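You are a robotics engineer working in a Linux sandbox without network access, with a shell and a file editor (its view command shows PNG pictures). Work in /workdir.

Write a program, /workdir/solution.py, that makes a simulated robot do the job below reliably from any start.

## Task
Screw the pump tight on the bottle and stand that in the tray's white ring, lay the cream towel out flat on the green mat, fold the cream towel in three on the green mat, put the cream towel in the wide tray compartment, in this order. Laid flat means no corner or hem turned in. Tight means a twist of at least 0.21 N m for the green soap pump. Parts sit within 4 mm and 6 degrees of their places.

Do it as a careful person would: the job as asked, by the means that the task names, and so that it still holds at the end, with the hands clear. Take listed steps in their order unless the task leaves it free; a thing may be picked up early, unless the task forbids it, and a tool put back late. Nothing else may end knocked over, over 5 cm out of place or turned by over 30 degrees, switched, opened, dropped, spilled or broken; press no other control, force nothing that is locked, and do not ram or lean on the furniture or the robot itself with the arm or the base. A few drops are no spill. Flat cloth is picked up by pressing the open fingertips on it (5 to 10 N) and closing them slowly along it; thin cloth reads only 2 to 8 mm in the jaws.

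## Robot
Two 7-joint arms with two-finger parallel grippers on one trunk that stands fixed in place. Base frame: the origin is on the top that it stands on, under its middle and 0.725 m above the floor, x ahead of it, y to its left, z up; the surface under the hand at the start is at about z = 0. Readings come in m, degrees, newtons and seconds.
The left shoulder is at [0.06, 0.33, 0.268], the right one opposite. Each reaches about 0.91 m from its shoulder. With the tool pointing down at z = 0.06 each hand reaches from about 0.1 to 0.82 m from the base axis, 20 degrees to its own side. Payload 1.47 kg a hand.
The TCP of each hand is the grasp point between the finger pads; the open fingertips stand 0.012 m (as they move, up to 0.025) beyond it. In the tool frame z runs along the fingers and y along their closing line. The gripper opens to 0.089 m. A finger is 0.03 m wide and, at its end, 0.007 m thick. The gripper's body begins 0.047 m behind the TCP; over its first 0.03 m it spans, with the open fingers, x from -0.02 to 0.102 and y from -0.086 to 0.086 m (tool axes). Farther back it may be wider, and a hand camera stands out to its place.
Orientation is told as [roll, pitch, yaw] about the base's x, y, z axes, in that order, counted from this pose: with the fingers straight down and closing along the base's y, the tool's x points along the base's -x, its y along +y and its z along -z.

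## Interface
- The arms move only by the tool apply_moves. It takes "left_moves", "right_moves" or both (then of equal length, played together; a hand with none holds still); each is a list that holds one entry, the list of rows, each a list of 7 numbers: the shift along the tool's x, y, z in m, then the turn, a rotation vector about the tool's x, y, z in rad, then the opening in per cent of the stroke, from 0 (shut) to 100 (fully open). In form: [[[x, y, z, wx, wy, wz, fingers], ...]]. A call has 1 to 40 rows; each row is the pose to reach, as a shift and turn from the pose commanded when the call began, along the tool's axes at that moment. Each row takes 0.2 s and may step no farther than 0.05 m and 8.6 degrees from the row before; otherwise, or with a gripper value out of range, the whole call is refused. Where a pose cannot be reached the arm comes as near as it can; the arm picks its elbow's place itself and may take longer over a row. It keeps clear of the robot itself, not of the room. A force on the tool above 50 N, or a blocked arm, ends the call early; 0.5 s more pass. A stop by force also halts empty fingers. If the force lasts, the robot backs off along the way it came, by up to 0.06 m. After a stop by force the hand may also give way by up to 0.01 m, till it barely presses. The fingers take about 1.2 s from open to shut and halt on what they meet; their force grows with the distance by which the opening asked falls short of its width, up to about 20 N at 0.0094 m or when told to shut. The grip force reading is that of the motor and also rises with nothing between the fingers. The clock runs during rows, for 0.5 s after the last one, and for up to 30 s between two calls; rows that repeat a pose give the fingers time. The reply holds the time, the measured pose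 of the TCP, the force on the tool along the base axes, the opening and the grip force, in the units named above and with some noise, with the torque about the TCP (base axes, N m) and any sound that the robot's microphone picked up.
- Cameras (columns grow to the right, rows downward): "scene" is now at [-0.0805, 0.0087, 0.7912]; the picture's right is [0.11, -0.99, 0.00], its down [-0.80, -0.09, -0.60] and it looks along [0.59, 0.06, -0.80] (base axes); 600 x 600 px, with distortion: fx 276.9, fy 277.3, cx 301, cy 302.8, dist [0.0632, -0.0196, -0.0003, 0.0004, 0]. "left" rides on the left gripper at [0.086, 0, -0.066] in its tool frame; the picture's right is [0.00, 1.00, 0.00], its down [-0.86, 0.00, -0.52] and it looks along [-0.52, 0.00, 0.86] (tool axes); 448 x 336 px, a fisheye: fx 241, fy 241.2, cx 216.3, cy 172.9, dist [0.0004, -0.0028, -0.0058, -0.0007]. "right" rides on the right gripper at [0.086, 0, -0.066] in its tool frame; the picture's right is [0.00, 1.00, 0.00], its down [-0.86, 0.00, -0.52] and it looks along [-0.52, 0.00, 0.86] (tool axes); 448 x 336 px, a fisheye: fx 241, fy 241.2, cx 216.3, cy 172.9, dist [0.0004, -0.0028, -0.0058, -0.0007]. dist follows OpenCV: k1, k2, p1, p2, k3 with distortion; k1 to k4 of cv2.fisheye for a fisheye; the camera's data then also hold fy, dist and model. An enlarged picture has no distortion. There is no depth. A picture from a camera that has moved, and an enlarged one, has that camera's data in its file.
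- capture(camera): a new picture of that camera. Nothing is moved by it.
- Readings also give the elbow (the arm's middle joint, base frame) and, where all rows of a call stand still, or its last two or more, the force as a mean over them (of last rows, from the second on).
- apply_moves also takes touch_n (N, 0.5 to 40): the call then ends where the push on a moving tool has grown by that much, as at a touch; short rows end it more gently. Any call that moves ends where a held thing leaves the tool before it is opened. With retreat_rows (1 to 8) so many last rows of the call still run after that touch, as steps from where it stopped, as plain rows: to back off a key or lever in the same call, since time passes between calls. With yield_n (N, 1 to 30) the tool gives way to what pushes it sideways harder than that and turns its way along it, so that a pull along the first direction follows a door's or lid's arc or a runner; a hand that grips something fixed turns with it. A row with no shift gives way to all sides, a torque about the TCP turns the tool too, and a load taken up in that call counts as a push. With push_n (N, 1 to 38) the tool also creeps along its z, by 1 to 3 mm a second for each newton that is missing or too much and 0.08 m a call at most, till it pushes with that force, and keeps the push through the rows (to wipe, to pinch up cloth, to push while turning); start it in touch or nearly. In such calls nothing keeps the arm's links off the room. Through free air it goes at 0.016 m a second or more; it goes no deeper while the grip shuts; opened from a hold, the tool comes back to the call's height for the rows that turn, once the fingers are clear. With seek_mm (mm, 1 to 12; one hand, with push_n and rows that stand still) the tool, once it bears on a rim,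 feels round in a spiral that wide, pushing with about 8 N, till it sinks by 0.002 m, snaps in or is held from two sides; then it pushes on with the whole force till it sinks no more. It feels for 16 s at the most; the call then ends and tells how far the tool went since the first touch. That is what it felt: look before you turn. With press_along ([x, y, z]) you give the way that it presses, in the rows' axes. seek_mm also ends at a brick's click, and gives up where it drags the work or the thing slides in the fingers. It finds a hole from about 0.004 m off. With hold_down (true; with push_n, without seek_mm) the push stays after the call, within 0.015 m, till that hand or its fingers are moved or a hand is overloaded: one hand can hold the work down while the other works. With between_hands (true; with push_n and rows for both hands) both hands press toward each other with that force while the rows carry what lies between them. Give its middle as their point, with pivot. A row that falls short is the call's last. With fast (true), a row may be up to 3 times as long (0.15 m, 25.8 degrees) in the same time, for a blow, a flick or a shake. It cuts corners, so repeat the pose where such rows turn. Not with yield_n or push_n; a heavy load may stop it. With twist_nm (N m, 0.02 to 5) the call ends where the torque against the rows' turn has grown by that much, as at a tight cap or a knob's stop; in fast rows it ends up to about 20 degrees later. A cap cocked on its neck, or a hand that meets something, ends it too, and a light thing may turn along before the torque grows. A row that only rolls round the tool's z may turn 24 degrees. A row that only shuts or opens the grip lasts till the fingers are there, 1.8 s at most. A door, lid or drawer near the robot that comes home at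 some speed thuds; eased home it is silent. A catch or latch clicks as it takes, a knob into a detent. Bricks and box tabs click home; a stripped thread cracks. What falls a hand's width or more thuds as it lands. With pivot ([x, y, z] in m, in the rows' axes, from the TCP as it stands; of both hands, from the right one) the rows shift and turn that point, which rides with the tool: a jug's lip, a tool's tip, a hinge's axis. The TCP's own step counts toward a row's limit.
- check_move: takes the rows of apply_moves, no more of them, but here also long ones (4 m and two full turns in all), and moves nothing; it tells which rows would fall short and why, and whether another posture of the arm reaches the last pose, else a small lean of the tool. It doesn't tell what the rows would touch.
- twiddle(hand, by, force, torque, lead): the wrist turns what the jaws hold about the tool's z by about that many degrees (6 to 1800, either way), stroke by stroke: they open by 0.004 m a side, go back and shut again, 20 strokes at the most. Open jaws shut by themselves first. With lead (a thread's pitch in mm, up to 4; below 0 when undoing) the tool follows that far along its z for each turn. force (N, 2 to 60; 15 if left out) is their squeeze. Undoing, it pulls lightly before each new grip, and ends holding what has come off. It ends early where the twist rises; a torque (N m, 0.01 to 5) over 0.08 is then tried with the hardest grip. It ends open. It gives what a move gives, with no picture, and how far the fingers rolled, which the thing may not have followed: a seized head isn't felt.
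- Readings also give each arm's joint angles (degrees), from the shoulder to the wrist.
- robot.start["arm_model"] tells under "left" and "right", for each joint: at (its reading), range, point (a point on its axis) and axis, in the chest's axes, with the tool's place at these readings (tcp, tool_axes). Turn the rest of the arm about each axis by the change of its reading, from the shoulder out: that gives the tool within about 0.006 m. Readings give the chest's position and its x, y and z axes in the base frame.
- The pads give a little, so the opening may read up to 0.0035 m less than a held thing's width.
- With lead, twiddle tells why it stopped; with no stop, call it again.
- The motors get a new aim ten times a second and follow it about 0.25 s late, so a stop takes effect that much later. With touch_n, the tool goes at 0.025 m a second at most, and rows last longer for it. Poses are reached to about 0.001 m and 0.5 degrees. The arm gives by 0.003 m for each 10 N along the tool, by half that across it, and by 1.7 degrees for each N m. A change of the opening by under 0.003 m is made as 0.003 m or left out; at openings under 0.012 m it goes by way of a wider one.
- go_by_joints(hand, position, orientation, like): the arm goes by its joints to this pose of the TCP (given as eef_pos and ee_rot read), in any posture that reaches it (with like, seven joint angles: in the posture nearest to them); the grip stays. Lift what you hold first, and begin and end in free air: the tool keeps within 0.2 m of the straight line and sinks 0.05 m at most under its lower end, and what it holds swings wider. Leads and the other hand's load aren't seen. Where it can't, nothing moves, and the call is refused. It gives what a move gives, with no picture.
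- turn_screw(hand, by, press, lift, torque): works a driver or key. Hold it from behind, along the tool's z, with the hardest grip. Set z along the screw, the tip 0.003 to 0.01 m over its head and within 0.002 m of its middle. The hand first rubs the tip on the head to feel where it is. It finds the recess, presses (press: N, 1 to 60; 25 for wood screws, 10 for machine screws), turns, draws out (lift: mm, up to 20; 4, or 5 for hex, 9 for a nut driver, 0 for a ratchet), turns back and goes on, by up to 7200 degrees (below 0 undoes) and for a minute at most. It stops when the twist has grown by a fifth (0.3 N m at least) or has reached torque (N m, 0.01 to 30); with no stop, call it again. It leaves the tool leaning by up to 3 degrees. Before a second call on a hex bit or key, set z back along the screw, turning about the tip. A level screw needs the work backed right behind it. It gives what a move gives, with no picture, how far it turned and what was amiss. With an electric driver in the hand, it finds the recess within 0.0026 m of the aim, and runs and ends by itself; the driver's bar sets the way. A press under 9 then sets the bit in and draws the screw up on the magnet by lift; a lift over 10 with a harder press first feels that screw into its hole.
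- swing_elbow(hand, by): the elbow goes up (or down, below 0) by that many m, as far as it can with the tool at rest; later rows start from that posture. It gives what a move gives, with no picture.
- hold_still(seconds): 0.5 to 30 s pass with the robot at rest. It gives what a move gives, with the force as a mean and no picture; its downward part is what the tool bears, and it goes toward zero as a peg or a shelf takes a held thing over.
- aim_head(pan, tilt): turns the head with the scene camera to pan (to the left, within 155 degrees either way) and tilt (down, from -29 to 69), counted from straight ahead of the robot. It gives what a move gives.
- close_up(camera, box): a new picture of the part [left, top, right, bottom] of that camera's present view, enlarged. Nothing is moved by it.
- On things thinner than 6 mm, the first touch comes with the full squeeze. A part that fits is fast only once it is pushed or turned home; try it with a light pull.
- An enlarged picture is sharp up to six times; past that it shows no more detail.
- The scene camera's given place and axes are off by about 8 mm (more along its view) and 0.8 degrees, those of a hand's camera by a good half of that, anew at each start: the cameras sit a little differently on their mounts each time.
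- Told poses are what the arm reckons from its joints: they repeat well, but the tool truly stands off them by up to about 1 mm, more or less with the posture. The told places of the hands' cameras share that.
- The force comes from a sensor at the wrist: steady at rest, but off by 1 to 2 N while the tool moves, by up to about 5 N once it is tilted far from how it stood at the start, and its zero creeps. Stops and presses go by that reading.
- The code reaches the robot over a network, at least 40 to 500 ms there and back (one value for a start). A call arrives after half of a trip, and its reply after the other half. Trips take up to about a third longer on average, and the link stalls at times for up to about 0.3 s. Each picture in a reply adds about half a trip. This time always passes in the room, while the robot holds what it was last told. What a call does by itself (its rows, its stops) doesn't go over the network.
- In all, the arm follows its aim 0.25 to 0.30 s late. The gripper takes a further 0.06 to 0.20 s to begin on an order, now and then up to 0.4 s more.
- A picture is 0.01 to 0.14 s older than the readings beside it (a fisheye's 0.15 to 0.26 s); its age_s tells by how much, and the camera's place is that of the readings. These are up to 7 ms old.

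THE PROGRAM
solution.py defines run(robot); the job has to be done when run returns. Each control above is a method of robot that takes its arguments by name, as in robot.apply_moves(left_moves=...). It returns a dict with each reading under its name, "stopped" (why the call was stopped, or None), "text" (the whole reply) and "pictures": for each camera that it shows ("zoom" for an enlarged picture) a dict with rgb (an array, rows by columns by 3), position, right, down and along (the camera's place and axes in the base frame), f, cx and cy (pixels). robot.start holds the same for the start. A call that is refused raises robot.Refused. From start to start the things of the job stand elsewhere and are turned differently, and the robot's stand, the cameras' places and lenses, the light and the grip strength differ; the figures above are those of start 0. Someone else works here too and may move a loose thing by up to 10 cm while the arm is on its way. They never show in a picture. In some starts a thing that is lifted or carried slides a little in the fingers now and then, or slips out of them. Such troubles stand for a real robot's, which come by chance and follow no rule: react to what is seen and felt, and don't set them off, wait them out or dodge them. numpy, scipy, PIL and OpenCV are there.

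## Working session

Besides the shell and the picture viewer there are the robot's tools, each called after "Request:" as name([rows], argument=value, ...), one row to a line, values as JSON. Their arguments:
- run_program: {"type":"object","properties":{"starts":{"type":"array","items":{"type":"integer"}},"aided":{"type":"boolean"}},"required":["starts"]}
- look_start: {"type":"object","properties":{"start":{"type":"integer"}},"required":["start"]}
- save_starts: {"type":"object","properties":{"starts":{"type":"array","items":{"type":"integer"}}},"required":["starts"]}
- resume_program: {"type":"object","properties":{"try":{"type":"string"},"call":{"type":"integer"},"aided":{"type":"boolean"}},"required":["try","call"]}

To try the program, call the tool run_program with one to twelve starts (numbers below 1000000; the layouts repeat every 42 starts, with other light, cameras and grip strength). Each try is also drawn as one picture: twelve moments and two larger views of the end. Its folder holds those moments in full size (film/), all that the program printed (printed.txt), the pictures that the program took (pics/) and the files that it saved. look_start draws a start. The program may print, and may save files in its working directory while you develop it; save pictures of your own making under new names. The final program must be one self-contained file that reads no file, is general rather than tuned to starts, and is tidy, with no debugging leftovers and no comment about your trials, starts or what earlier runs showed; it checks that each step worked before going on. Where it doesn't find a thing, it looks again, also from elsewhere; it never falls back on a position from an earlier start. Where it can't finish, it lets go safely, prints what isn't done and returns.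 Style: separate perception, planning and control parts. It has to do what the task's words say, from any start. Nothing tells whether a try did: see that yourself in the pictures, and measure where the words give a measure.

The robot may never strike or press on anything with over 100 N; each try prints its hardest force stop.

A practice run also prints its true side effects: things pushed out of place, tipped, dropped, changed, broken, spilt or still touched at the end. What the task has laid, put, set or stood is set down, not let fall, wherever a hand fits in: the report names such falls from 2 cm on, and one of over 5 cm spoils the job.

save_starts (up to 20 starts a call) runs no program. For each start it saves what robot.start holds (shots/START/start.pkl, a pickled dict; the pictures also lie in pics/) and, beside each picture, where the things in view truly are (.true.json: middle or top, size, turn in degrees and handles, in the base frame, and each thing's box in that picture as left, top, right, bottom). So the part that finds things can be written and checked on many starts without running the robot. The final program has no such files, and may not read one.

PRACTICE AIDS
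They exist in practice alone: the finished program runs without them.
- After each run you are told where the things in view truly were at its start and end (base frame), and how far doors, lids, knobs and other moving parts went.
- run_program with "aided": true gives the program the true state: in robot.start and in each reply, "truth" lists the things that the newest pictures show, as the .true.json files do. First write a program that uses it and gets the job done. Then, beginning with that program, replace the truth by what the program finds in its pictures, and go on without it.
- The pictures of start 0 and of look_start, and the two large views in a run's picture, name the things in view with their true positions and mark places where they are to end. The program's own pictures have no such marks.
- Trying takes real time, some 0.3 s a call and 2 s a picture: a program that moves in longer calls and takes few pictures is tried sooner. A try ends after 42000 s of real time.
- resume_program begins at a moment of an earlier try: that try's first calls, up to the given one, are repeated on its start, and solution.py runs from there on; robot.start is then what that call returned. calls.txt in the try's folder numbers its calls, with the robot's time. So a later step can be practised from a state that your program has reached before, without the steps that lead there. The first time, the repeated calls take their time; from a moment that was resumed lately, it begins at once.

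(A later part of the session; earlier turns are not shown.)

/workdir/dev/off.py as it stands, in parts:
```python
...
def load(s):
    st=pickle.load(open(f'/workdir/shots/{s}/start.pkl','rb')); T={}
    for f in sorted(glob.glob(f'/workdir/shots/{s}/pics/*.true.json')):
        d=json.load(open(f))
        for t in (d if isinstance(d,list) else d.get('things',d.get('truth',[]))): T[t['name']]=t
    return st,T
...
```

View /tmp/e.png

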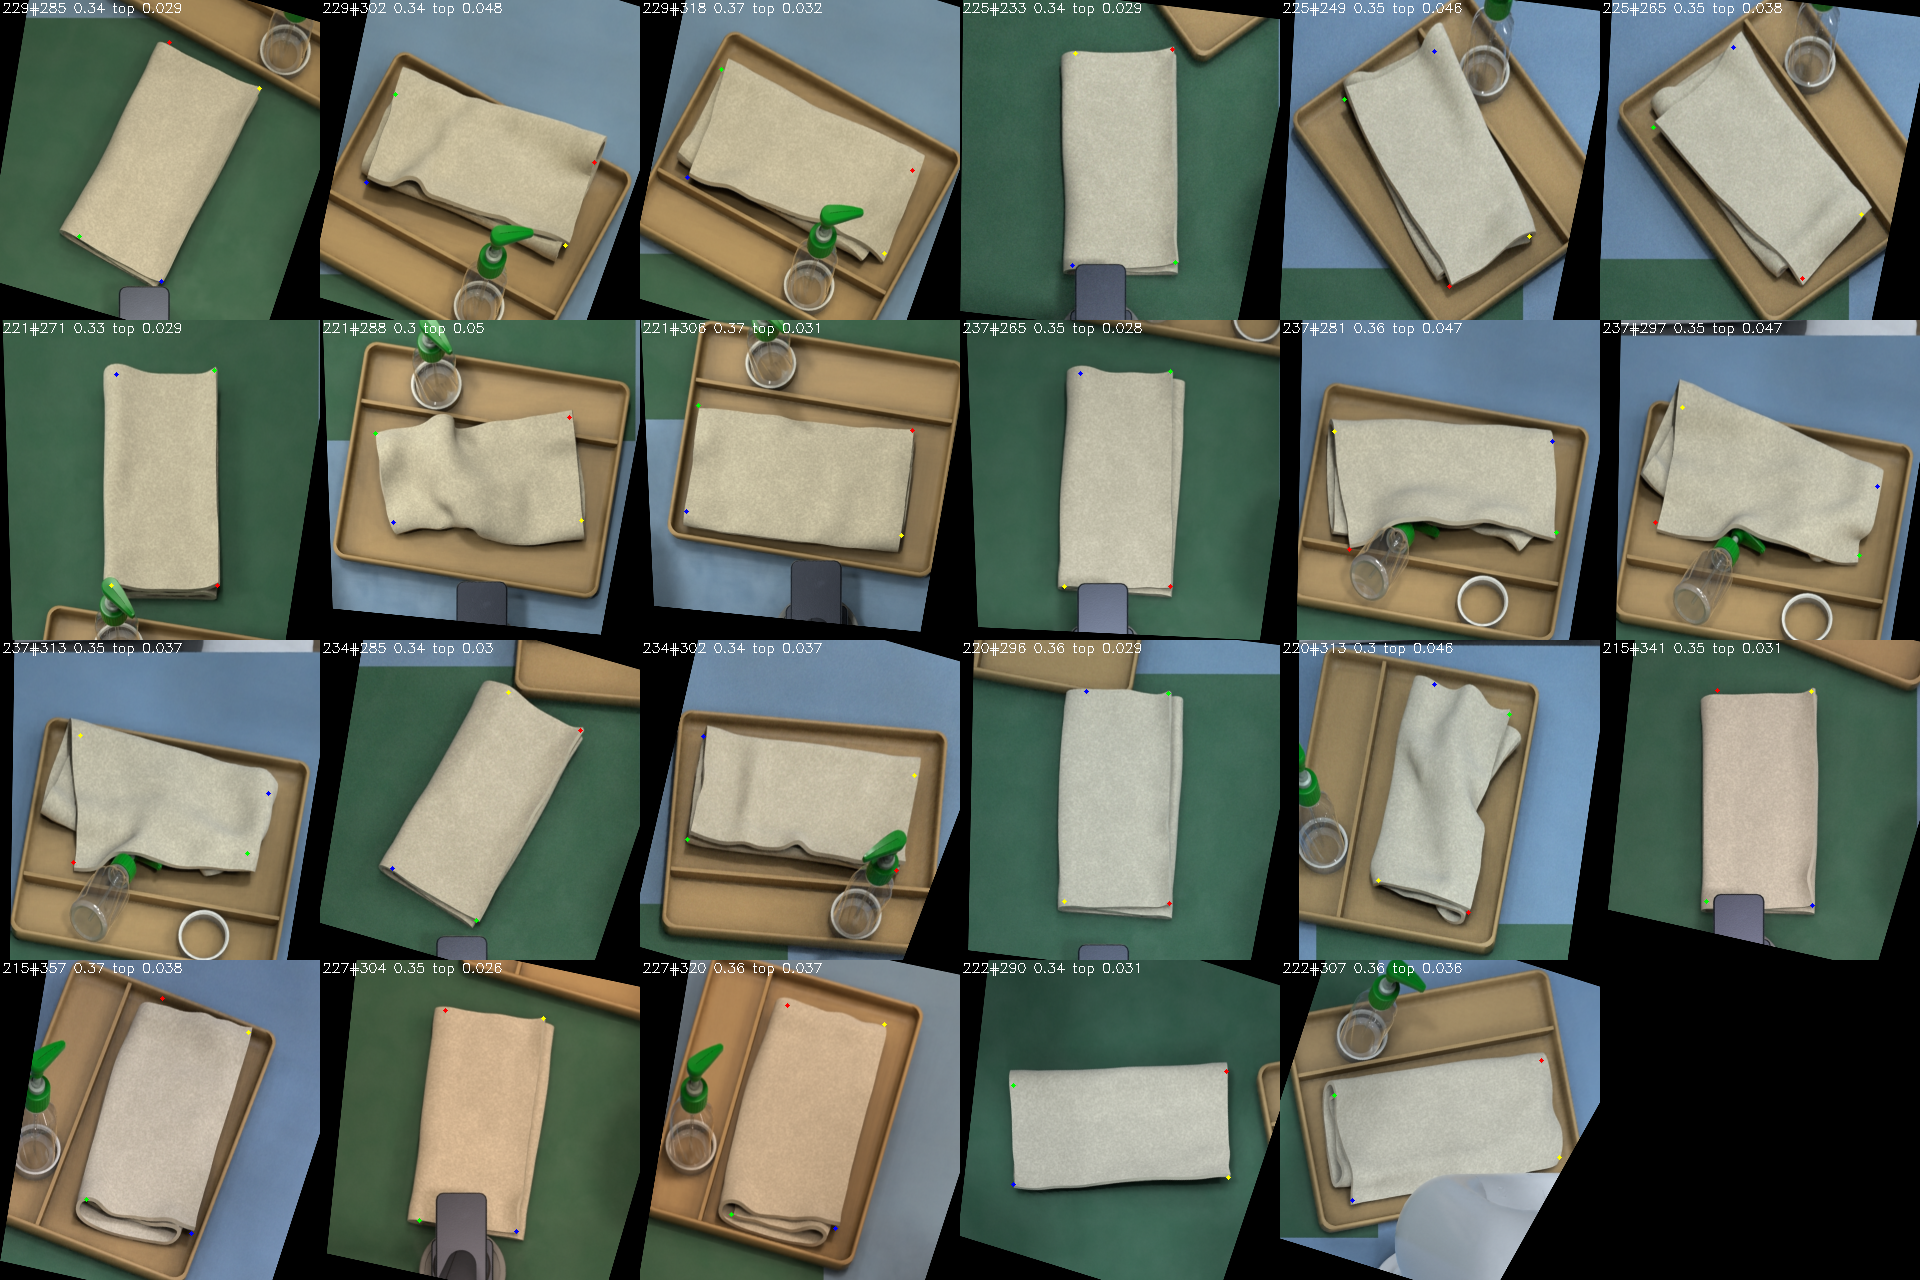

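```bash
cd /workdir && python3 - <<'E'
import pickle,glob
for f in sorted(glob.glob('/workdir/runs/026_start237/c*.pkl')):
    T=pickle.load(open(f,'rb'))['truth']; b=T.get('ribbed bottle',{}); t=T.get('washstand tray',{})
    if int(f[-7:-4])>125: print(f[-7:-4],b.get('centre'),b.get('tilt'),t.get('centre'),t.get('yaw'))
E
for s in 237 229 225 221 220 215; do echo "== $s"; awk '/^ENTER stow/{n++} n==1&&!/^LEAVE stow/{print} /^LEAVE stow/{exit}' runs/026_start$s/log.txt | grep "ENTER\|apply" | sed -E 's/ T=.*g=/ g=/; s/\{.*\}//' | cut -c1-150; done
```

```text
130 [0.366, -0.151, 0.051] 0 [0.482, -0.136, 0.01] -30.0
132 [0.366, -0.151, 0.051] 0 [0.482, -0.136, 0.01] -30.0
134 [0.366, -0.151, 0.051] 0 [0.482, -0.136, 0.01] -30.0
135 [0.366, -0.151, 0.051] 0 [0.482, -0.136, 0.01] -30.0
145 [0.418, -0.183, 0.051] 0 [0.522, -0.129, 0.01] -10.0
156 [0.414, -0.186, 0.051] 0 [0.518, -0.133, 0.01] -10.0
157 [0.414, -0.186, 0.051] 0 [0.518, -0.133, 0.01] -10.0
161 [0.414, -0.186, 0.051] 0 [0.518, -0.133, 0.01] -10.0
168 [0.414, -0.186, 0.051] 0 [0.518, -0.133, 0.01] -10.0
183 [0.414, -0.186, 0.051] 0 [0.518, -0.133, 0.01] -10.0
188 [0.414, -0.186, 0.051] 0 [0.518, -0.133, 0.01] -10.0
205 [0.414, -0.186, 0.051] 0 [0.518, -0.133, 0.01] -10.0
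210 [0.414, -0.186, 0.051] 0 [0.518, -0.133, 0.01] -10.0
227 [0.414, -0.186, 0.051] 0 [0.518, -0.133, 0.01] -10.0
233 [0.414, -0.186, 0.051] 0 [0.518, -0.133, 0.01] -10.0
246 [0.448, -0.058, 0.037] 100 [0.518, -0.133, 0.01] -10.0
247 [0.448, -0.058, 0.037] 100 [0.518, -0.133, 0.01] -10.0
252 [0.448, -0.058, 0.037] 100 [0.518, -0.133, 0.01] -10.0
265 [0.448, -0.058, 0.037] 100 [0.518, -0.133, 0.01] -10.0
266 [0.448, -0.058, 0.037] 100 [0.518, -0.133, 0.01] -10.0
267 [0.448, -0.058, 0.037] 100 [0.518, -0.133, 0.01] -10.0
270 [0.448, -0.058, 0.037] 100 [0.518, -0.133, 0.01] -10.0
281 [0.45, -0.067, 0.039] 109 [0.518, -0.133, 0.01] -10.0
282 [0.45, -0.067, 0.039] 109 [0.518, -0.133, 0.01] -10.0
283 [0.45, -0.067, 0.039] 109 [0.518, -0.133, 0.01] -10.0
286 [0.45, -0.067, 0.039] 109 [0.518, -0.133, 0.01] -10.0
297 [0.447, -0.067, 0.037] 101 [0.518, -0.133, 0.01] -10.0
298 [0.447, -0.067, 0.037] 101 [0.518, -0.133, 0.01] -10.0
299 [0.447, -0.067, 0.037] 101 [0.518, -0.133, 0.01] -10.0
302 [0.447, -0.067, 0.037] 101 [0.518, -0.133, 0.01] -10.0
313 [0.447, -0.067, 0.037] 101 [0.518, -0.133, 0.01] -10.0
314 [0.447, -0.067, 0.037] 101 [0.518, -0.133, 0.01] -10.0
317 [0.447, -0.067, 0.037] 101 [0.518, -0.133, 0.01] -10.0
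324 [0.446, -0.067, 0.037] 101 [0.518, -0.133, 0.01] -10.0
329 [0.446, -0.067, 0.037] 101 [0.518, -0.133, 0.01] -10.0
333 [0.446, -0.067, 0.037] 101 [0.518, -0.133, 0.01] -10.0
340 [0.446, -0.067, 0.037] 101 [0.518, -0.133, 0.01] -10.0
== 237
ENTER stow (Box([ 0.2165 -0.0214],176.6,[0.2675 0.1412]))
#271 apply  t=560.4/4654 r p=[0.3416,-0.0301,0.0565] r=[-8.2,0.0,-93.3] F=[-0.4,0.4,0.1] g=0.0698/0.2
#272 apply  t=563.2/4685 r p=[0.3409,-0.0291,0.024] r=[-8.3,0.0,-93.4] F=[-0.1,0.3,1.2] g=0.0706/0.3
#273 apply  t=568.2/4819 r p=[0.3406,-0.0266,0.0325] r=[-8.1,0.4,-93.0] F=[-3.6,2.1,11.7] g=0.0086/26.9
#274 apply  t=569.0/4845 r p=[0.341,-0.0281,0.0367] r=[-8.0,0.3,-93.2] F=[-0.5,1.7,3.0] g=0.0079/24.7
#275 apply  t=574.0/4960 r p=[0.216,-0.0205,0.3445] r=[-7.9,-0.2,-93.7] F=[-0.2,0.6,-0.7] g=0.0076/24.2
#276 apply  t=580.0/5084 r p=[0.584,0.0053,0.2923] r=[-24.7,0.1,169.7] F=[-0.3,0.6,-0.3] g=0.0068/21.3
#277 apply  t=587.0/5213 r p=[0.5382,-0.2509,0.0427] r=[-25.5,0.0,169.7] F=[0.4,3.1,1.5] g=0.0068/21.8
#278 apply  t=588.6/5235 r p=[0.5385,-0.2516,0.0421] r=[-25.2,0.1,169.7] F=[-0.3,0.5,-0.3] g=0.049/0.0
#279 apply  t=590.6/5253 r p=[0.5387,-0.2521,0.1426] r=[-25.1,-0.2,169.6] F=[-0.3,0.7,-0.4] g=0.049/0.2
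== 229
ENTER stow (Box([ 0.2454 -0.017 ],152.8,[0.2654 0.1364]))
#292 apply  t=722.6/5576 r p=[0.1359,0.0419,0.0554] r=[8.0,0.2,-117.3] F=[-0.4,0.0,0.6] g=0.0696/0.1
#293 apply  t=725.6/5609 r p=[0.1363,0.0405,0.0242] r=[8.0,0.1,-117.3] F=[-0.4,0.3,3.0] g=0.0699/0.7
#294 apply  t=730.2/5668 r p=[0.1378,0.0423,0.0312] r=[8.3,0.4,-117.6] F=[2.7,-1.8,12.2] g=0.0148/24.3
#295 apply  t=731.4/5685 r p=[0.1363,0.0401,0.0353] r=[7.9,0.1,-117.4] F=[0.6,0.5,3.0] g=0.0137/20.9
#296 apply  t=737.6/5744 r p=[0.2473,-0.0159,0.4322] r=[7.8,-0.3,-117.4] F=[-0.1,0.1,0.0] g=0.0118/16.9
#297 apply  t=744.5/5815 r p=[0.4589,-0.305,0.2944] r=[0.1,0.1,152.3] F=[-0.8,0.3,0.2] g=0.0096/23.9
#298 apply  t=751.9/5913 r p=[0.58,-0.0793,0.0468] r=[0.1,0.1,151.7] F=[-2.5,-3.2,4.0] g=0.01/23.8
#299 apply  t=754.2/5945 r p=[0.5806,-0.0789,0.0462] r=[-0.1,0.0,151.7] F=[-0.3,0.0,0.5] g=0.0488/0.1
#300 apply  t=756.3/5961 r p=[0.5793,-0.0775,0.1449] r=[0.0,0.0,152.2] F=[-0.6,0.4,0.3] g=0.0488/0.1
== 225
ENTER stow (Box([ 0.2193 -0.0226],0.7,[0.268  0.1373]))
#239 apply  t=487.1/3806 r p=[0.343,-0.0209,0.0555] r=[-7.7,-0.2,-89.4] F=[0.1,0.0,0.1] g=0.0699/0.1
#240 apply  t=489.7/3836 r p=[0.3443,-0.0203,0.0244] r=[-7.8,0.3,-88.9] F=[0.3,-0.3,1.6] g=0.0703/0.9
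#241 apply  t=494.4/3959 r p=[0.3474,-0.0183,0.0336] r=[-7.6,0.4,-89.0] F=[1.4,0.6,10.7] g=0.0133/24.6
#242 apply  t=495.2/3978 r p=[0.3449,-0.0196,0.0363] r=[-7.9,0.1,-89.0] F=[0.4,-0.1,2.9] g=0.0118/20.6
#243 apply  t=500.2/4072 r p=[0.219,-0.024,0.345] r=[-8.2,0.2,-89.5] F=[0.4,-0.1,-0.8] g=0.0115/19.6
#244 apply  t=507.9/4181 r p=[0.6526,-0.0176,0.2942] r=[-25.0,0.1,125.9] F=[0.7,-0.2,-0.9] g=0.0085/11.1
#245 apply  t=514.9/4299 r p=[0.4422,-0.1713,0.0438] r=[-25.0,0.1,125.9] F=[1.9,0.3,0.3] g=0.0085/11.0
#246 apply  t=516.3/4327 r p=[0.4415,-0.1709,0.0429] r=[-24.9,0.1,125.9] F=[0.8,-0.2,-0.3] g=0.0485/0.1
#247 apply  t=518.0/4359 r p=[0.4401,-0.1724,0.1421] r=[-25.2,-0.1,125.7] F=[0.8,-0.2,-0.6] g=0.0485/0.0
== 221
ENTER stow (Box([0.5287 0.0054],0.2,[0.2724 0.1373]))
#277 apply  t=531.0/4429 r p=[0.656,-0.0029,0.0602] r=[-8.8,25.1,-93.3] F=[0.1,0.2,0.5] g=0.0703/0.1
#278 apply  t=533.6/4452 r p=[0.656,-0.0023,0.0289] r=[-8.8,24.5,-93.3] F=[0.2,0.4,1.0] g=0.0703/0.2
#279 apply  t=537.8/4536 r p=[0.656,-0.0004,0.0344] r=[-8.8,24.8,-93.4] F=[-1.1,1.6,9.6] g=0.0103/27.3
#280 apply  t=538.6/4559 r p=[0.6552,-0.0018,0.0366] r=[-8.9,24.5,-93.5] F=[0.4,1.1,2.5] g=0.0099/26.2
#281 apply  t=544.5/4682 r p=[0.5286,0.0047,0.4379] r=[-8.9,24.9,-93.5] F=[-0.1,0.4,-0.2] g=0.0095/25.1
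#282 apply  t=550.7/4824 r p=[0.1731,-0.1499,0.3009] r=[0.2,-0.1,-9.3] F=[-0.1,0.3,-0.3] g=0.0065/16.3
#283 apply  t=558.0/5007 r p=[0.2149,0.1098,0.0453] r=[-0.6,-0.1,-9.2] F=[-0.6,-4.2,5.7] g=0.0072/17.9
#284 apply  t=560.4/5070 r p=[0.2146,0.1097,0.0462] r=[-1.0,-0.4,-9.4] F=[0.0,1.0,0.4] g=0.049/0.1
#285 apply  t=562.0/5093 r p=[0.2152,0.1111,0.1426] r=[0.9,0.5,-9.0] F=[0.0,0.3,0.0] g=0.049/0.1
== 220
ENTER stow (Box([ 0.2666 -0.0173],177.3,[0.2696 0.1435]))
#303 apply  t=591.0/5203 l p=[0.1394,-0.0191,0.0588] r=[-8.8,-25.1,91.1] F=[0.5,0.0,0.1] g=0.0704/0.0
#304 apply  t=593.5/5216 l p=[0.1409,-0.0204,0.0283] r=[-8.7,-24.6,91.1] F=[0.5,-0.2,0.8] g=0.0704/0.5
#305 apply  t=597.8/5265 l p=[0.1428,-0.0229,0.034] r=[-9.5,-24.4,91.2] F=[2.9,-0.3,9.6] g=0.012/25.1
#306 apply  t=598.6/5276 l p=[0.1414,-0.0211,0.0375] r=[-8.9,-24.7,90.9] F=[0.9,-0.8,1.8] g=0.0112/24.2
#307 apply  t=603.4/5332 l p=[0.2666,-0.0157,0.3475] r=[-8.8,-24.8,91.2] F=[0.4,0.0,-0.9] g=0.0108/23.0
#308 apply  t=609.4/5395 l p=[0.7121,0.0064,0.2943] r=[-24.7,0.0,79.7] F=[0.0,0.0,-0.7] g=0.0104/21.5
#309 apply  t=616.4/5471 l p=[0.4559,0.054,0.0434] r=[-25.5,0.0,79.3] F=[2.3,-0.1,1.9] g=0.0104/21.8
#310 apply  t=617.7/5483 l p=[0.4543,0.0545,0.0419] r=[-25.0,0.0,79.3] F=[0.0,0.0,-0.1] g=0.0484/0.0
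#311 apply  t=619.5/5501 l p=[0.453,0.0551,0.1421] r=[-25.1,0.0,79.7] F=[-0.3,-0.3,-0.5] g=0.0484/0.1
== 215
ENTER stow (Box([ 0.207  -0.0242],179.7,[0.2609 0.1376]))
#347 apply  t=716.2/5588 r p=[0.3274,-0.025,0.0545] r=[-8.1,0.0,-90.2] F=[-0.5,-0.2,-0.3] g=0.0706/0.1
#348 apply  t=718.8/5603 r p=[0.3277,-0.0248,0.0242] r=[-8.2,0.0,-90.3] F=[-0.3,-0.4,1.1] g=0.0709/0.8
#349 apply  t=724.0/5663 r p=[0.3275,-0.0226,0.0325] r=[-7.9,0.2,-90.1] F=[-4.0,-0.7,11.7] g=0.0094/27.7
#350 apply  t=724.9/5674 r p=[0.3276,-0.024,0.0363] r=[-7.7,0.2,-90.1] F=[-0.6,0.7,2.2] g=0.0076/22.5
#351 apply  t=729.8/5724 r p=[0.2085,-0.0234,0.3393] r=[-8.1,-0.2,-90.6] F=[-0.3,-0.3,-0.8] g=0.0076/22.0
#352 apply  t=734.4/5766 r p=[0.3862,-0.1266,0.2875] r=[-0.2,0.2,-110.8] F=[-0.4,-0.4,-0.6] g=0.0076/22.2
#353 apply  t=741.3/5840 r p=[0.6229,-0.2191,0.0455] r=[0.1,-0.3,-111.1] F=[-2.2,0.1,1.1] g=0.0076/23.0
#354 apply  t=743.0/5857 r p=[0.623,-0.2194,0.0444] r=[0.1,-0.3,-111.1] F=[-0.4,-0.4,-0.1] g=0.049/0.1
#355 apply  t=744.8/5872 r p=[0.6229,-0.2178,0.1451] r=[0.1,-0.3,-111.0] F=[-0.4,-0.6,0.0] g=0.049/0.1
```

```bash
cd /workdir; ls; wc -l src/*.py; ls runs | tail -15; cat mk.sh
```

```text
__pycache__
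dev
geo.py
m1.py
mk.sh
mont.py
pics
runs
s2.py
shots
solution.py
src
start0
survey.py
tile.py
v
    33 src/00_head.py
   107 src/10_geom.py
   107 src/20_pic.py
   110 src/21_scene.py
   148 src/22_pump_see.py
   227 src/24_towel_see.py
   121 src/30_arm.py
   179 src/35_plan.py
   153 src/36_pump_plan.py
   371 src/37_cloth_plan.py
   188 src/40_rig.py
   182 src/45_eyes.py
   385 src/50_pump.py
   207 src/60_towel.py
   109 src/62_laundry.py
    18 src/90_run.py
  2645 total
025_start154
025_start162
025_start167
026_start215
026_start220
026_start221
026_start222
026_start225
026_start227
026_start229
026_start234
026_start237
026_start240
026_start246
026_start251
#!/bin/bash
# mk.sh experiment.py : library + hooks + experiment
cd /workdir; cat src/[0-8]*.py dev/hooks.py "$@" > solution.py; python3 dev/undef.py solution.py && date
```

```bash
cd /workdir; cat src/37_cloth_plan.py
```

```text
# ---------------------------------------------------------------- planning: the towel

PINCH_HEIGHT = 0.02
FINGER_REACH = 0.025            # of the shut fingers beyond the TCP
HOVER_HEIGHT = 0.12
LAY_HEIGHT = 0.009              # of the fingertips when they let go
HANG_HEIGHT = 0.495
HEM_INSET = 0.014               # from a hem to the middle of the fingers that pinch it
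SIDE_INSET = 0.02               # and from the hem's end
HEM_OPENING = 0.036
HEM_BITE = HEM_INSET + HEM_OPENING / 2          # the depth of the cloth that such a pinch gathers
PACKET_INSET = 0.012            # from the end of the folded towel to the middle of the fingers
PACKET_OPENING = 0.07
DIAGONAL_SPAN = 0.41
LAYER = 0.006
DOUBLED_SIZE = np.array([0.48, 0.22])
FIRST_FLAP = TOWEL_SIZE[0] / 3 - 0.01         # the rest of a third goes into the crease
TRAY_SLIDE = 0.036              # how far the tray may be moved out of the way
TRAY_TURN = 22.0
FEET = [(0.0, 0.0, 0.052), (0.06, 0.33, 0.075), (0.06, -0.33, 0.075)]         # of the pole and the arms: x, y, radius


def compartment(tray):
    return Box(tray.world(*COMPARTMENT_IN_TRAY), tray.yaw + 90, COMPARTMENT_SIZE[::-1])


def gap_to_circles(points, circles):
    return np.min([np.linalg.norm(points[..., :2] - (x, y), axis=-1) - radius for x, y, radius in circles], axis=0)


class Sites:
    """Rates places for the towel: on the mat, give or take `overhang`, and clear of all that stands about."""

    def __init__(self, room, overhang, tray=None):
        self.mat, self.view = room.mat, room.clutter.view
        points, tray = self.view.points, tray or room.tray
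        standing = FEET + [(*tray.world(*RING_IN_TRAY)[:2], 0.045)]
        wishes = [(tray.distance(points), 0.025, 0.015), (room.clutter.field, 0.03, 0.012),
                  (gap_to_circles(points, standing), 0.03, 0.02), (points[..., 0], 0.06, 0.02)]
        self.crowding = sum((np.maximum(wish - gap, 0) / scale) ** 2 + np.maximum(-gap, 0) / 0.003 for gap, wish, scale in wishes)
        self.field = self.crowding + (np.maximum(room.mat.distance(points) + 0.012, 0) / overhang) ** 2

    def _costs(self, centres, yaw, size):
        shape = Box([0, 0], yaw, size)
        values = self.view.at(self.field, centres[:, None] + np.vstack([shape.grid(45, 2), shape.grid(2, 27), shape.grid(7, 5)]))
        return values.max(1) + 2 * values.mean(1) + np.sum((centres[:, :2] - [0.4, 0.0]) ** 2, axis=1) / 0.25 ** 2

    def cost(self, box):
        return float(self._costs(box.centre[None], box.yaw, box.size)[0])

    def crowded(self, middle, yaw, length):
        """How hemmed in a line is."""
        return float(self.view.at(self.crowding, Box(middle, yaw, [length, 0]).grid(15, 1)).max())

    def best(self, size):
        """The better sites for a rectangle as (cost, box), the best first; they differ in their bearings."""
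        found = []
        for quarter, slant in itertools.product((0, 90), (0, -6, 6, -15, 15, -30, 30, 45)):
            yaw, centre = 90 + wrap(self.mat.yaw + quarter + slant - 90, 180), self.mat.centre
            for reach in (0.4, 0.05):
                centres = Box(centre, self.mat.yaw, [reach, reach]).grid(17, 17)
                costs = self._costs(centres, yaw, size)
                centre = centres[costs.argmin()]
            found.append((costs.min() + abs(slant) / 60, Box(centre, yaw, size)))
        found.sort(key=lambda site: site[0])
        return [site for i, site in enumerate(found) if site[0] < found[0][0] + 6
                and all(abs(wrap(site[1].yaw - better.yaw, 180)) > 10 for _, better in found[:i])]


class Pinch:
    """A way of pinching the cloth at a point.

    `outlet` is the bearing in which the cloth leaves the fingers; they close across it, turned by `twist`."""

    def __init__(self, point, outlet, twist, opening, cost=0.0, lean=0.0, scoop=0.0):
        self.point, self.outlet, self.twist, self.opening, self.cost, self.lean = point, outlet, twist, opening, cost, lean
        self.axes = turn(heading(outlet - 90), scoop) @ tool(outlet + twist, lean)

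    def pose(self, height):
        tip = self.point + UP * (height - PINCH_HEIGHT + 0.015 * abs(np.sin(np.radians(self.lean))))
        return tip - self.axes[:, 2] * PINCH_HEIGHT, self.axes

    def held(self, tips, outlet, lean=(0.0, 0.0)):
        """The pose that has the fingertips at a place and the outlet turned to a bearing."""
        axes = tool(outlet + self.twist, *lean)
        return tips - axes[:, 2] * FINGER_REACH, axes


class Way:
    """A script that begins over a pinch and goes on from it."""

    def __init__(self, pinch, poses, cost=0.0):
        self.pinch, self.cost = pinch, pinch.cost + cost
        self.poses = [pinch.pose(HOVER_HEIGHT), pinch.pose(PINCH_HEIGHT)] + poses


def fingers_clear(room, point, yaw, opening):
    """Whether the open fingertips can land at a point without meeting the tray's walls, the robot or anything else."""
    spots = Box(point, yaw, [0.034, opening + 0.03]).grid(3, 7)
    walls = room.tray.distance(spots)
    inside = compartment(room.tray).distance(spots).max() < 0
    return (inside or walls.min() > 0.004) and gap_to_circles(spots, FEET).min() > 0.005 and room.clutter.distance(spots).min() > 0


def pinches_among(room, places, outlet, opening, scoop=0.0, count=2):
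    """Pinches at the cheapest of the places (cost, point, twist) that are clear, with the hand turned and leant variously."""
    places = sorted(((cost + 2 * count_near(room.misses, point, 0.008), point, twist) for cost, point, twist in places), key=lambda place: place[0])
    clear = [place for place in places if fingers_clear(room, place[1], outlet + place[2], opening)]
    return [Pinch(room.floor(point), outlet, twist + flip, opening, cost + abs(lean) / 20, lean, scoop)
            for cost, point, twist in clear[:count] for flip in (0, 180) for lean in (0, 25, -25)]


def corner_pinches(room, corner):
    """Wide pinches that gather a corner from both sides."""
    places = [(60 * more + abs(twist) / 30, corner.point + heading(corner.inward) * (0.025 + more), twist)
              for more in (0.0, 0.01, 0.025, 0.045, 0.075) for twist in (0, -20, 20, -45, 45, 90)]
    return pinches_among(room, places, corner.inward, 0.071)


def hem_pinches(room, hem, corner, skews=(0,)):
    """Pinches that raise a ridge along a hem, near one of its ends."""
    along = hem.along if corner is hem.corners[0] else -hem.along
    places = [(40 * more + 120 * deeper + abs(skew) / 20,
               corner.point + along * (SIDE_INSET + more) - hem.outward * (HEM_INSET + deeper), 90 + skew)
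              for more in (0.0, 0.02, 0.045) for deeper in (0.0, 0.01, 0.025) for skew in skews]
    return pinches_among(room, places, bearing(-hem.outward), HEM_OPENING, count=3 * len(skews) - 1)


def from_foot(hand, point):
    return point - [0.06, 0.33 * SIDE[hand], 0.07]


def strain(hand, point):
    """How hard a point is on an arm: too near its foot, too far away, or across the pole."""
    distance = np.linalg.norm(from_foot(hand, point))
    return max(0.22 - distance, 0) / 0.03 + max(distance - 0.68, 0) / 0.05 + (point[1] * SIDE[hand] < 0.05) * max(0.2 - point[0], 0) / 0.04


def leaning(hand, point, angle):
    """A lean (angle, bearing) that eases a point: outwards for reach, inwards near the arm's own foot."""
    offset, angle = from_foot(hand, point), min(angle, 25) if point[2] < 0.08 else angle
    if np.linalg.norm(offset[:2]) < 0.32 and np.linalg.norm(offset) < 0.45:
        return 0.9 * angle, bearing(-offset - [0.15, 0, 0])
    return (angle, bearing(offset)) if np.linalg.norm(offset) > 0.55 else (0, 0)


class Lay:
    """Holding the towel up by two points and drawing it down on a site.

    The site's first side points from the right hand to the left one; the hands go across it, `sense` times to its right.
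    `span` is the distance between the fingertips, and `bite` the depth of the cloth that is gathered in them."""

    def __init__(self, points, over, site, sense, spans, bite):
        self.points, self.site, self.span, self.onward = points, site, spans[1], -site.across * sense
        self.first_yaw = 90 + wrap(bearing(points["left"] - points["right"]) - 90)
        self.swivel = 90 + wrap(site.yaw - 90) - self.first_yaw
        depth, onward = site.size[1], self.onward
        hang, end = depth - bite, site.centre + onward * (depth / 2 - bite + 0.003)
        self.start = site.centre - onward * (depth / 2 + 0.033)
        self.frames = [(over + (self.start - over) * t + UP * (hang + 0.075 - 0.03 * t), self.swivel * t, spans[0])
                       for t in np.linspace(0, 1, 2 + int(abs(self.swivel) // 45))]
        self.frames += [(middle, self.swivel, self.span) for middle in (
            self.start + onward * 0.07 + UP * (hang - 0.03), end + onward * 0.004 + UP * 0.035, end + UP * LAY_HEIGHT)]

    def track(self, hand):
        """The hand's places, with the angle that the towel has turned by then."""
        return [(middle + heading(self.first_yaw + swivel) * span / 2 * SIDE[hand], swivel) for middle, swivel, span in self.frames]

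    def cost(self, sites):
        """How awkward it is likely to be; infinite where the hands would cross."""
        slants = np.abs([self.first_yaw - 90, self.first_yaw + self.swivel - 90])
        if slants.max() > 112:
            return np.inf
        strains = [strain(hand, point) for hand in HANDS for point in (self.points[hand], self.track(hand)[-4][0], self.track(hand)[-1][0])]
        return (0.5 * np.sum((slants / 90) ** 2) + abs(self.swivel) / 150 + 0.6 * sum(strains)
                + 0.1 * sites.crowded(self.start, self.site.yaw, self.span))

    def ways(self, hand, pinches, slacks=(0,)):
        track = self.track(hand)
        return [Way(pinch, [pinch.pose(0.07)] + [pinch.held(p, pinch.outlet + swivel + slack, leaning(hand, p, lean)) for p, swivel in track],
                    abs(slack) / 40 + lean / 125) for pinch in pinches for slack in slacks for lean in (0, 25, 50)]


class Trail:
    """Lifting the towel by one point and drawing it down again, so that its lowest corner lies out on the site."""

    def __init__(self, site, hand):
        self.site, self.hand, self.aside = site, hand, site.along * SIDE[hand]
        self.start, self.outlet = site.centre - self.aside * 0.07, bearing(-self.aside)
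        self.points = [self.start + self.aside * run + UP * height
                       for run, height in ((0.0, HANG_HEIGHT), (0.08, 0.415), (0.29, 0.195), (0.29, 0.035))]

    def ways(self, pinches):
        return [Way(pinch, [pinch.pose(0.2)] + [pinch.held(p, self.outlet + slack, leaning(self.hand, p, lean)) for p in self.points],
                    abs(slack) / 120 + lean / 250)
                for pinch in pinches for slack in (0, -60, 60, -120, 120) for lean in (0, 25, 50)]

    def is_whole(self, tail):
        """Whether the tail came down as early as it does when the towel hangs from a corner."""
        return (tail - self.start) @ self.aside < 0.11

    def lays(self, tail):
        """Laying the towel down doubled, with its tail in the other hand."""
        return [Lay({self.hand: self.points[2], OTHER[self.hand]: tail}, self.site.centre, self.site, sense, (0.34, DIAGONAL_SPAN), 0.02)
                for sense in (1, -1)]


def trails(room, sites, corner):
    """Choices (cost, trail, hand, ways) for trailing the towel from a corner; the hand must not hide the tail from the head."""
    pinches = corner_pinches(room, corner)
    for (cost, site), half_turn, hand in itertools.product(sites.best(DOUBLED_SIZE), (0, 180), HANDS):
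        trail = Trail(site.facing(site.yaw + half_turn), hand)
        cost += min(lay.cost(sites) for lay in trail.lays(trail.start)) + strain(hand, corner.point) + 8 * max(-trail.aside[0] - 0.2, 0)
        yield cost, trail, hand, lambda trail=trail: trail.ways(pinches)


def hem_lays(room, sites, places, hem):
    """Choices (cost, (lay, hem, face), ways of a hand) for laying the towel out on one of the places (cost, box) by a hem.

    The face that is up stays up (1) or, from two clean corners, may come to lie below (-1)."""
    square = {corner: corner.clean and corner.angle > 70 for corner in hem.corners}
    pinches = {c: hem_pinches(room, hem, c) if square[c] else corner_pinches(room, c) for c in hem.corners}
    if not all(pinches.values()):
        return
    held = [pinches[corner][0].point for corner in hem.corners]
    over = at_height(np.mean(held, 0) - hem.outward * 0.35 * hem.depth, 0.0)
    span = min(hem.length - 2 * SIDE_INSET, np.linalg.norm(held[0] - held[1]))
    faces = (1, -1) if all(square.values()) else (1,)
    for (cost, site), half_turn, sense, face in itertools.product(places, (0, 180), (1, -1), faces):
        corners = dict(zip(HANDS, hem.corners[::-sense * face]))
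        lay = Lay({hand: corners[hand].point for hand in HANDS}, over, site.facing(site.yaw + half_turn + 90 * (not hem.long)),
                  sense, (span - 0.005, span + 0.005), HEM_BITE)
        yield (hem.fault + cost + lay.cost(sites) + 3 * (face < 0), (lay, hem, face),
               lambda hand, lay=lay, at=corners: lay.ways(hand, pinches[at[hand]], (0,) if square[at[hand]] else (0, -30, 30)))


def diagonal_lays(room, sites, trail, held, pose, tail):
    """Choices for laying the trailed towel down doubled, with its tail in the second hand."""
    hand, other = trail.hand, OTHER[trail.hand]
    pinches = {hand: [Pinch(at_height(pose[0], 0.0), trail.outlet, held.twist, held.opening)], other: corner_pinches(room, tail)}

    def ways(lay, h):
        found = lay.ways(h, pinches[h], (0, -30, 30, -70, 70))
        for way in found if h == hand else []:
            way.poses[:3] = [pose] * 3
        return found
    return [(lay.cost(sites), lay, lambda h, lay=lay: ways(lay, h)) for lay in trail.lays(tail.point)]


def fold_ways(pinches, crease, out, tip_over, below):
    """Turning the flap that lies towards `out` over a crease, onto cloth that is `below` thick."""
    ways = []
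    for pinch in pinches:
        reach, poses = 2 * (pinch.point - crease) @ out - 0.012 - pinch.opening / 2, []
        for angle in (25, 60, 90, 120, 155, 180):
            share, rise = (1 - np.cos(np.radians(angle))) / 2, np.sin(np.radians(angle)) * 0.36 * reach
            axes = turn(np.cross(out, UP), tip_over * angle / 180) @ pinch.axes
            tips = pinch.point - out * reach * share + UP * (rise + 0.004 + angle / 180 * (below + 0.004 + tip_over / 7000))
            poses.append((tips - axes[:, 2] * FINGER_REACH, axes))
        away = poses[-1][0] - axes[:, 2] * 0.04
        ways.append(Way(pinch, poses + [(away, axes), (away + UP * 0.06, axes)]))
    return ways


def folds(room, box, tips, flap, below):
    """Choices for turning a flap over with both hands, from the end that the box faces; `tips` are the cloth's corners."""
    crease = box.world(box.size[0] / 2 - flap, 0)
    hem = Hem(tips[3], tips[0], False)

    def ways_of(corners, tip_over, skews):
        return lambda hand: fold_ways(hem_pinches(room, hem, corners[hand], skews), crease, box.along, tip_over, below)
    return [(cost - hem.along[1] * sense, box, ways_of(dict(zip(HANDS, hem.corners[::-sense])), tip_over, skews))
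            for sense in (1, -1) if hem.along[1] * sense > -0.4
            for cost, tip_over, skews in ((0.0, 45, (0,)), (1.5, 0, (0,)), (2.5, 0, (0, -20, 20)))]


def stow_ways(room, packet):
    """Taking the folded towel by one end, carrying it to the tray and drawing it down into the compartment."""
    place, ways = compartment(room.tray), []
    for end, sense in itertools.product((1, -1), (1, -1)):
        places = [(40 * abs(aside) + 100 * deeper, packet.world(end * (packet.size[0] / 2 - PACKET_INSET - deeper), aside), 90)
                  for aside in (0.0, -0.02, 0.02) for deeper in (0.0, 0.015, 0.03, 0.05)]
        for pinch in pinches_among(room, places, bearing(-end * packet.along), PACKET_OPENING, scoop=8.0):
            ahead, aside = packet.local(pinch.point) * end
            onward, drop = place.along * sense, packet.size[0] / 2 + ahead
            last = place.centre + onward * (ahead - 0.019) + place.across * sense * aside + UP * (TRAY_FLOOR + LAY_HEIGHT + LAYER)
            first = at_height(last - onward * (drop + 0.005), TRAY_FLOOR + drop + 0.01)
            passing = [gap_to_circles(np.linspace(packet.centre, first, 12), thing[:, [0, 1, 3]]).min() for thing in room.things.values()]
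            height = drop + (0.155 if min(passing, default=1.0) < 0.11 else 0.065)
            points = [at_height(first + onward * 0.03, height), first, first + onward * 0.06 - UP * 0.05,
                      last - onward * 0.035 + UP * 0.018, last, last + UP * 0.1]
            for tilt in (0, 25, -25, 45):
                ways.append(Way(pinch, [pinch.pose(0.05), (at_height(packet.centre, height + FINGER_REACH), pinch.axes)]
                                + [pinch.held(p, bearing(-onward), (tilt, bearing(-onward))) for p in points], abs(tilt - 10) / 50))
    return ways


def roomier_tray(room):
    """A place close by for the tray that leaves the flat towel much more of the mat, or None."""
    def cost(tray):
        return Sites(room, 0.025, tray).best(TOWEL_SIZE + [0.02, 0.06])[0][0]
    least, best, away = cost(room.tray) - 3.5, None, bearing(room.tray.centre - room.mat.centre)
    for share, aside in itertools.product((0, 0.5, -0.5, 1, -1), (0, 30, -30, 60, -60)) if least > 3 else ():
        tray = Box(room.tray.centre + heading(away + aside) * TRAY_SLIDE, room.tray.yaw + share * TRAY_TURN, TRAY_SIZE)
        if room.clutter.distance(tray.grid(15, 15)).min() > 0:
            least, best = min((least, best), (cost(tray) + abs(share), tray), key=lambda option: option[0])
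    return best


def tray_slides(room, goal, towel):
    """Ways of taking the tray by a wall and sliding it to a goal; the best ones need no twist from the fingers."""
    tray, ways = room.tray, []
    shift, spin = goal.centre - tray.centre, goal.yaw - tray.yaw
    torque = 0.16 ** 2 * np.radians(spin)           # of the friction under the tray, if its force equals the shift
    for (middle, normal, length), aside, twist, lean in itertools.product(sides(tray), np.linspace(-1, 1, 9), (90, 270), (0, 25, -25)):
        wall = Box(middle - normal * TRAY_WALL / 2 + np.cross(UP, normal) * aside * (length / 2 - 0.038), bearing(normal), [0.06, 0.05])
        if abs(tray.local(wall.centre)[0] - DIVIDER_IN_TRAY) > 0.028 and wall.distance(towel.points).min() > 0.02:
            twisting = abs(torque - np.cross(wall.centre - tray.centre, shift)[2]) / np.hypot(np.linalg.norm(shift), torque / 0.16)
            pinch = Pinch(at_height(wall.centre, TRAY_FLOOR + 0.009), wall.yaw, twist, 0.03, twisting / 0.03 + abs(lean) / 12, lean)
            grip, axes = pinch.pose(PINCH_HEIGHT)
            end, axes = goal.world(*tray.local(grip), grip[2]), turn(UP, spin) @ axes
            ways.append(Way(pinch, [(end, axes), (end + UP * 0.08, axes)]))
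    return ways


class Chooser:
    """Rehearses the more promising of some choices and takes the best; after setbacks it varies its choice."""

    def __init__(self, planner):
        self.planner, self.doubt, self.chance = planner, 0.0, np.random.default_rng(0)

    def _best(self, choices, rehearse, most=10):
        found = []
        costed = [(choice[0] + self.doubt * self.chance.normal(), choice[1:]) for choice in choices if np.isfinite(choice[0])]
        for cost, choice in sorted(costed, key=lambda pair: pair[0])[:most]:
            if len(found) == 3 or any(merit - paid > 11.0 - cost for merit, paid, _ in found):
                break
            merit, result = rehearse(*choice)
            found += [(merit, cost, result)] if result else []
        return max(found, key=lambda option: option[0] - option[1])[2] if found else None

    def _costs(self, ways):
        return np.array([way.cost for way in ways]) + 0.3 * self.doubt * self.chance.normal(size=len(ways))

    def one(self, choices, now):
        """For choices (cost, subject, hand, ways): the best subject, hand, plans and ways; or None."""
        def rehearse(subject, hand, make_ways):
            ways = make_ways()
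            plans = ways and self.planner.one(hand, [way.poses for way in ways], now, self._costs(ways))
            plan = plans and self.planner.reachable(hand, plans, now)
            return (plan.merit + 5.5, (subject, hand, plans, ways)) if plan else (0.0, None)
        return self._best(choices, rehearse)

    def two(self, choices, now, from_here=()):
        """For choices (cost, subject, ways of a hand): the best subject, plans and pinches, in the order of moving; or None."""
        def rehearse(subject, ways_of):
            ways = {hand: ways_of(hand) for hand in HANDS}
            plans = all(ways.values()) and self.planner.both({h: [way.poses for way in ways[h]] for h in HANDS}, now,
                                                             {h: self._costs(ways[h]) for h in HANDS}, from_here)
            for order in (HANDS, HANDS[::-1]) if plans else ():
                places, moving = dict(now), [hand for hand in order if hand not in from_here]
                for hand in moving:
                    if not self.planner.route(hand, plans[hand].joints[0], places):
                        break
                    places[hand] = plans[hand].joints[0]
                else:
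                    return plans["left"].merit, (subject, plans, {h: ways[h][plans[h].index].pinch for h in moving})
            return 0.0, None
        return self._best(choices, rehearse)
```

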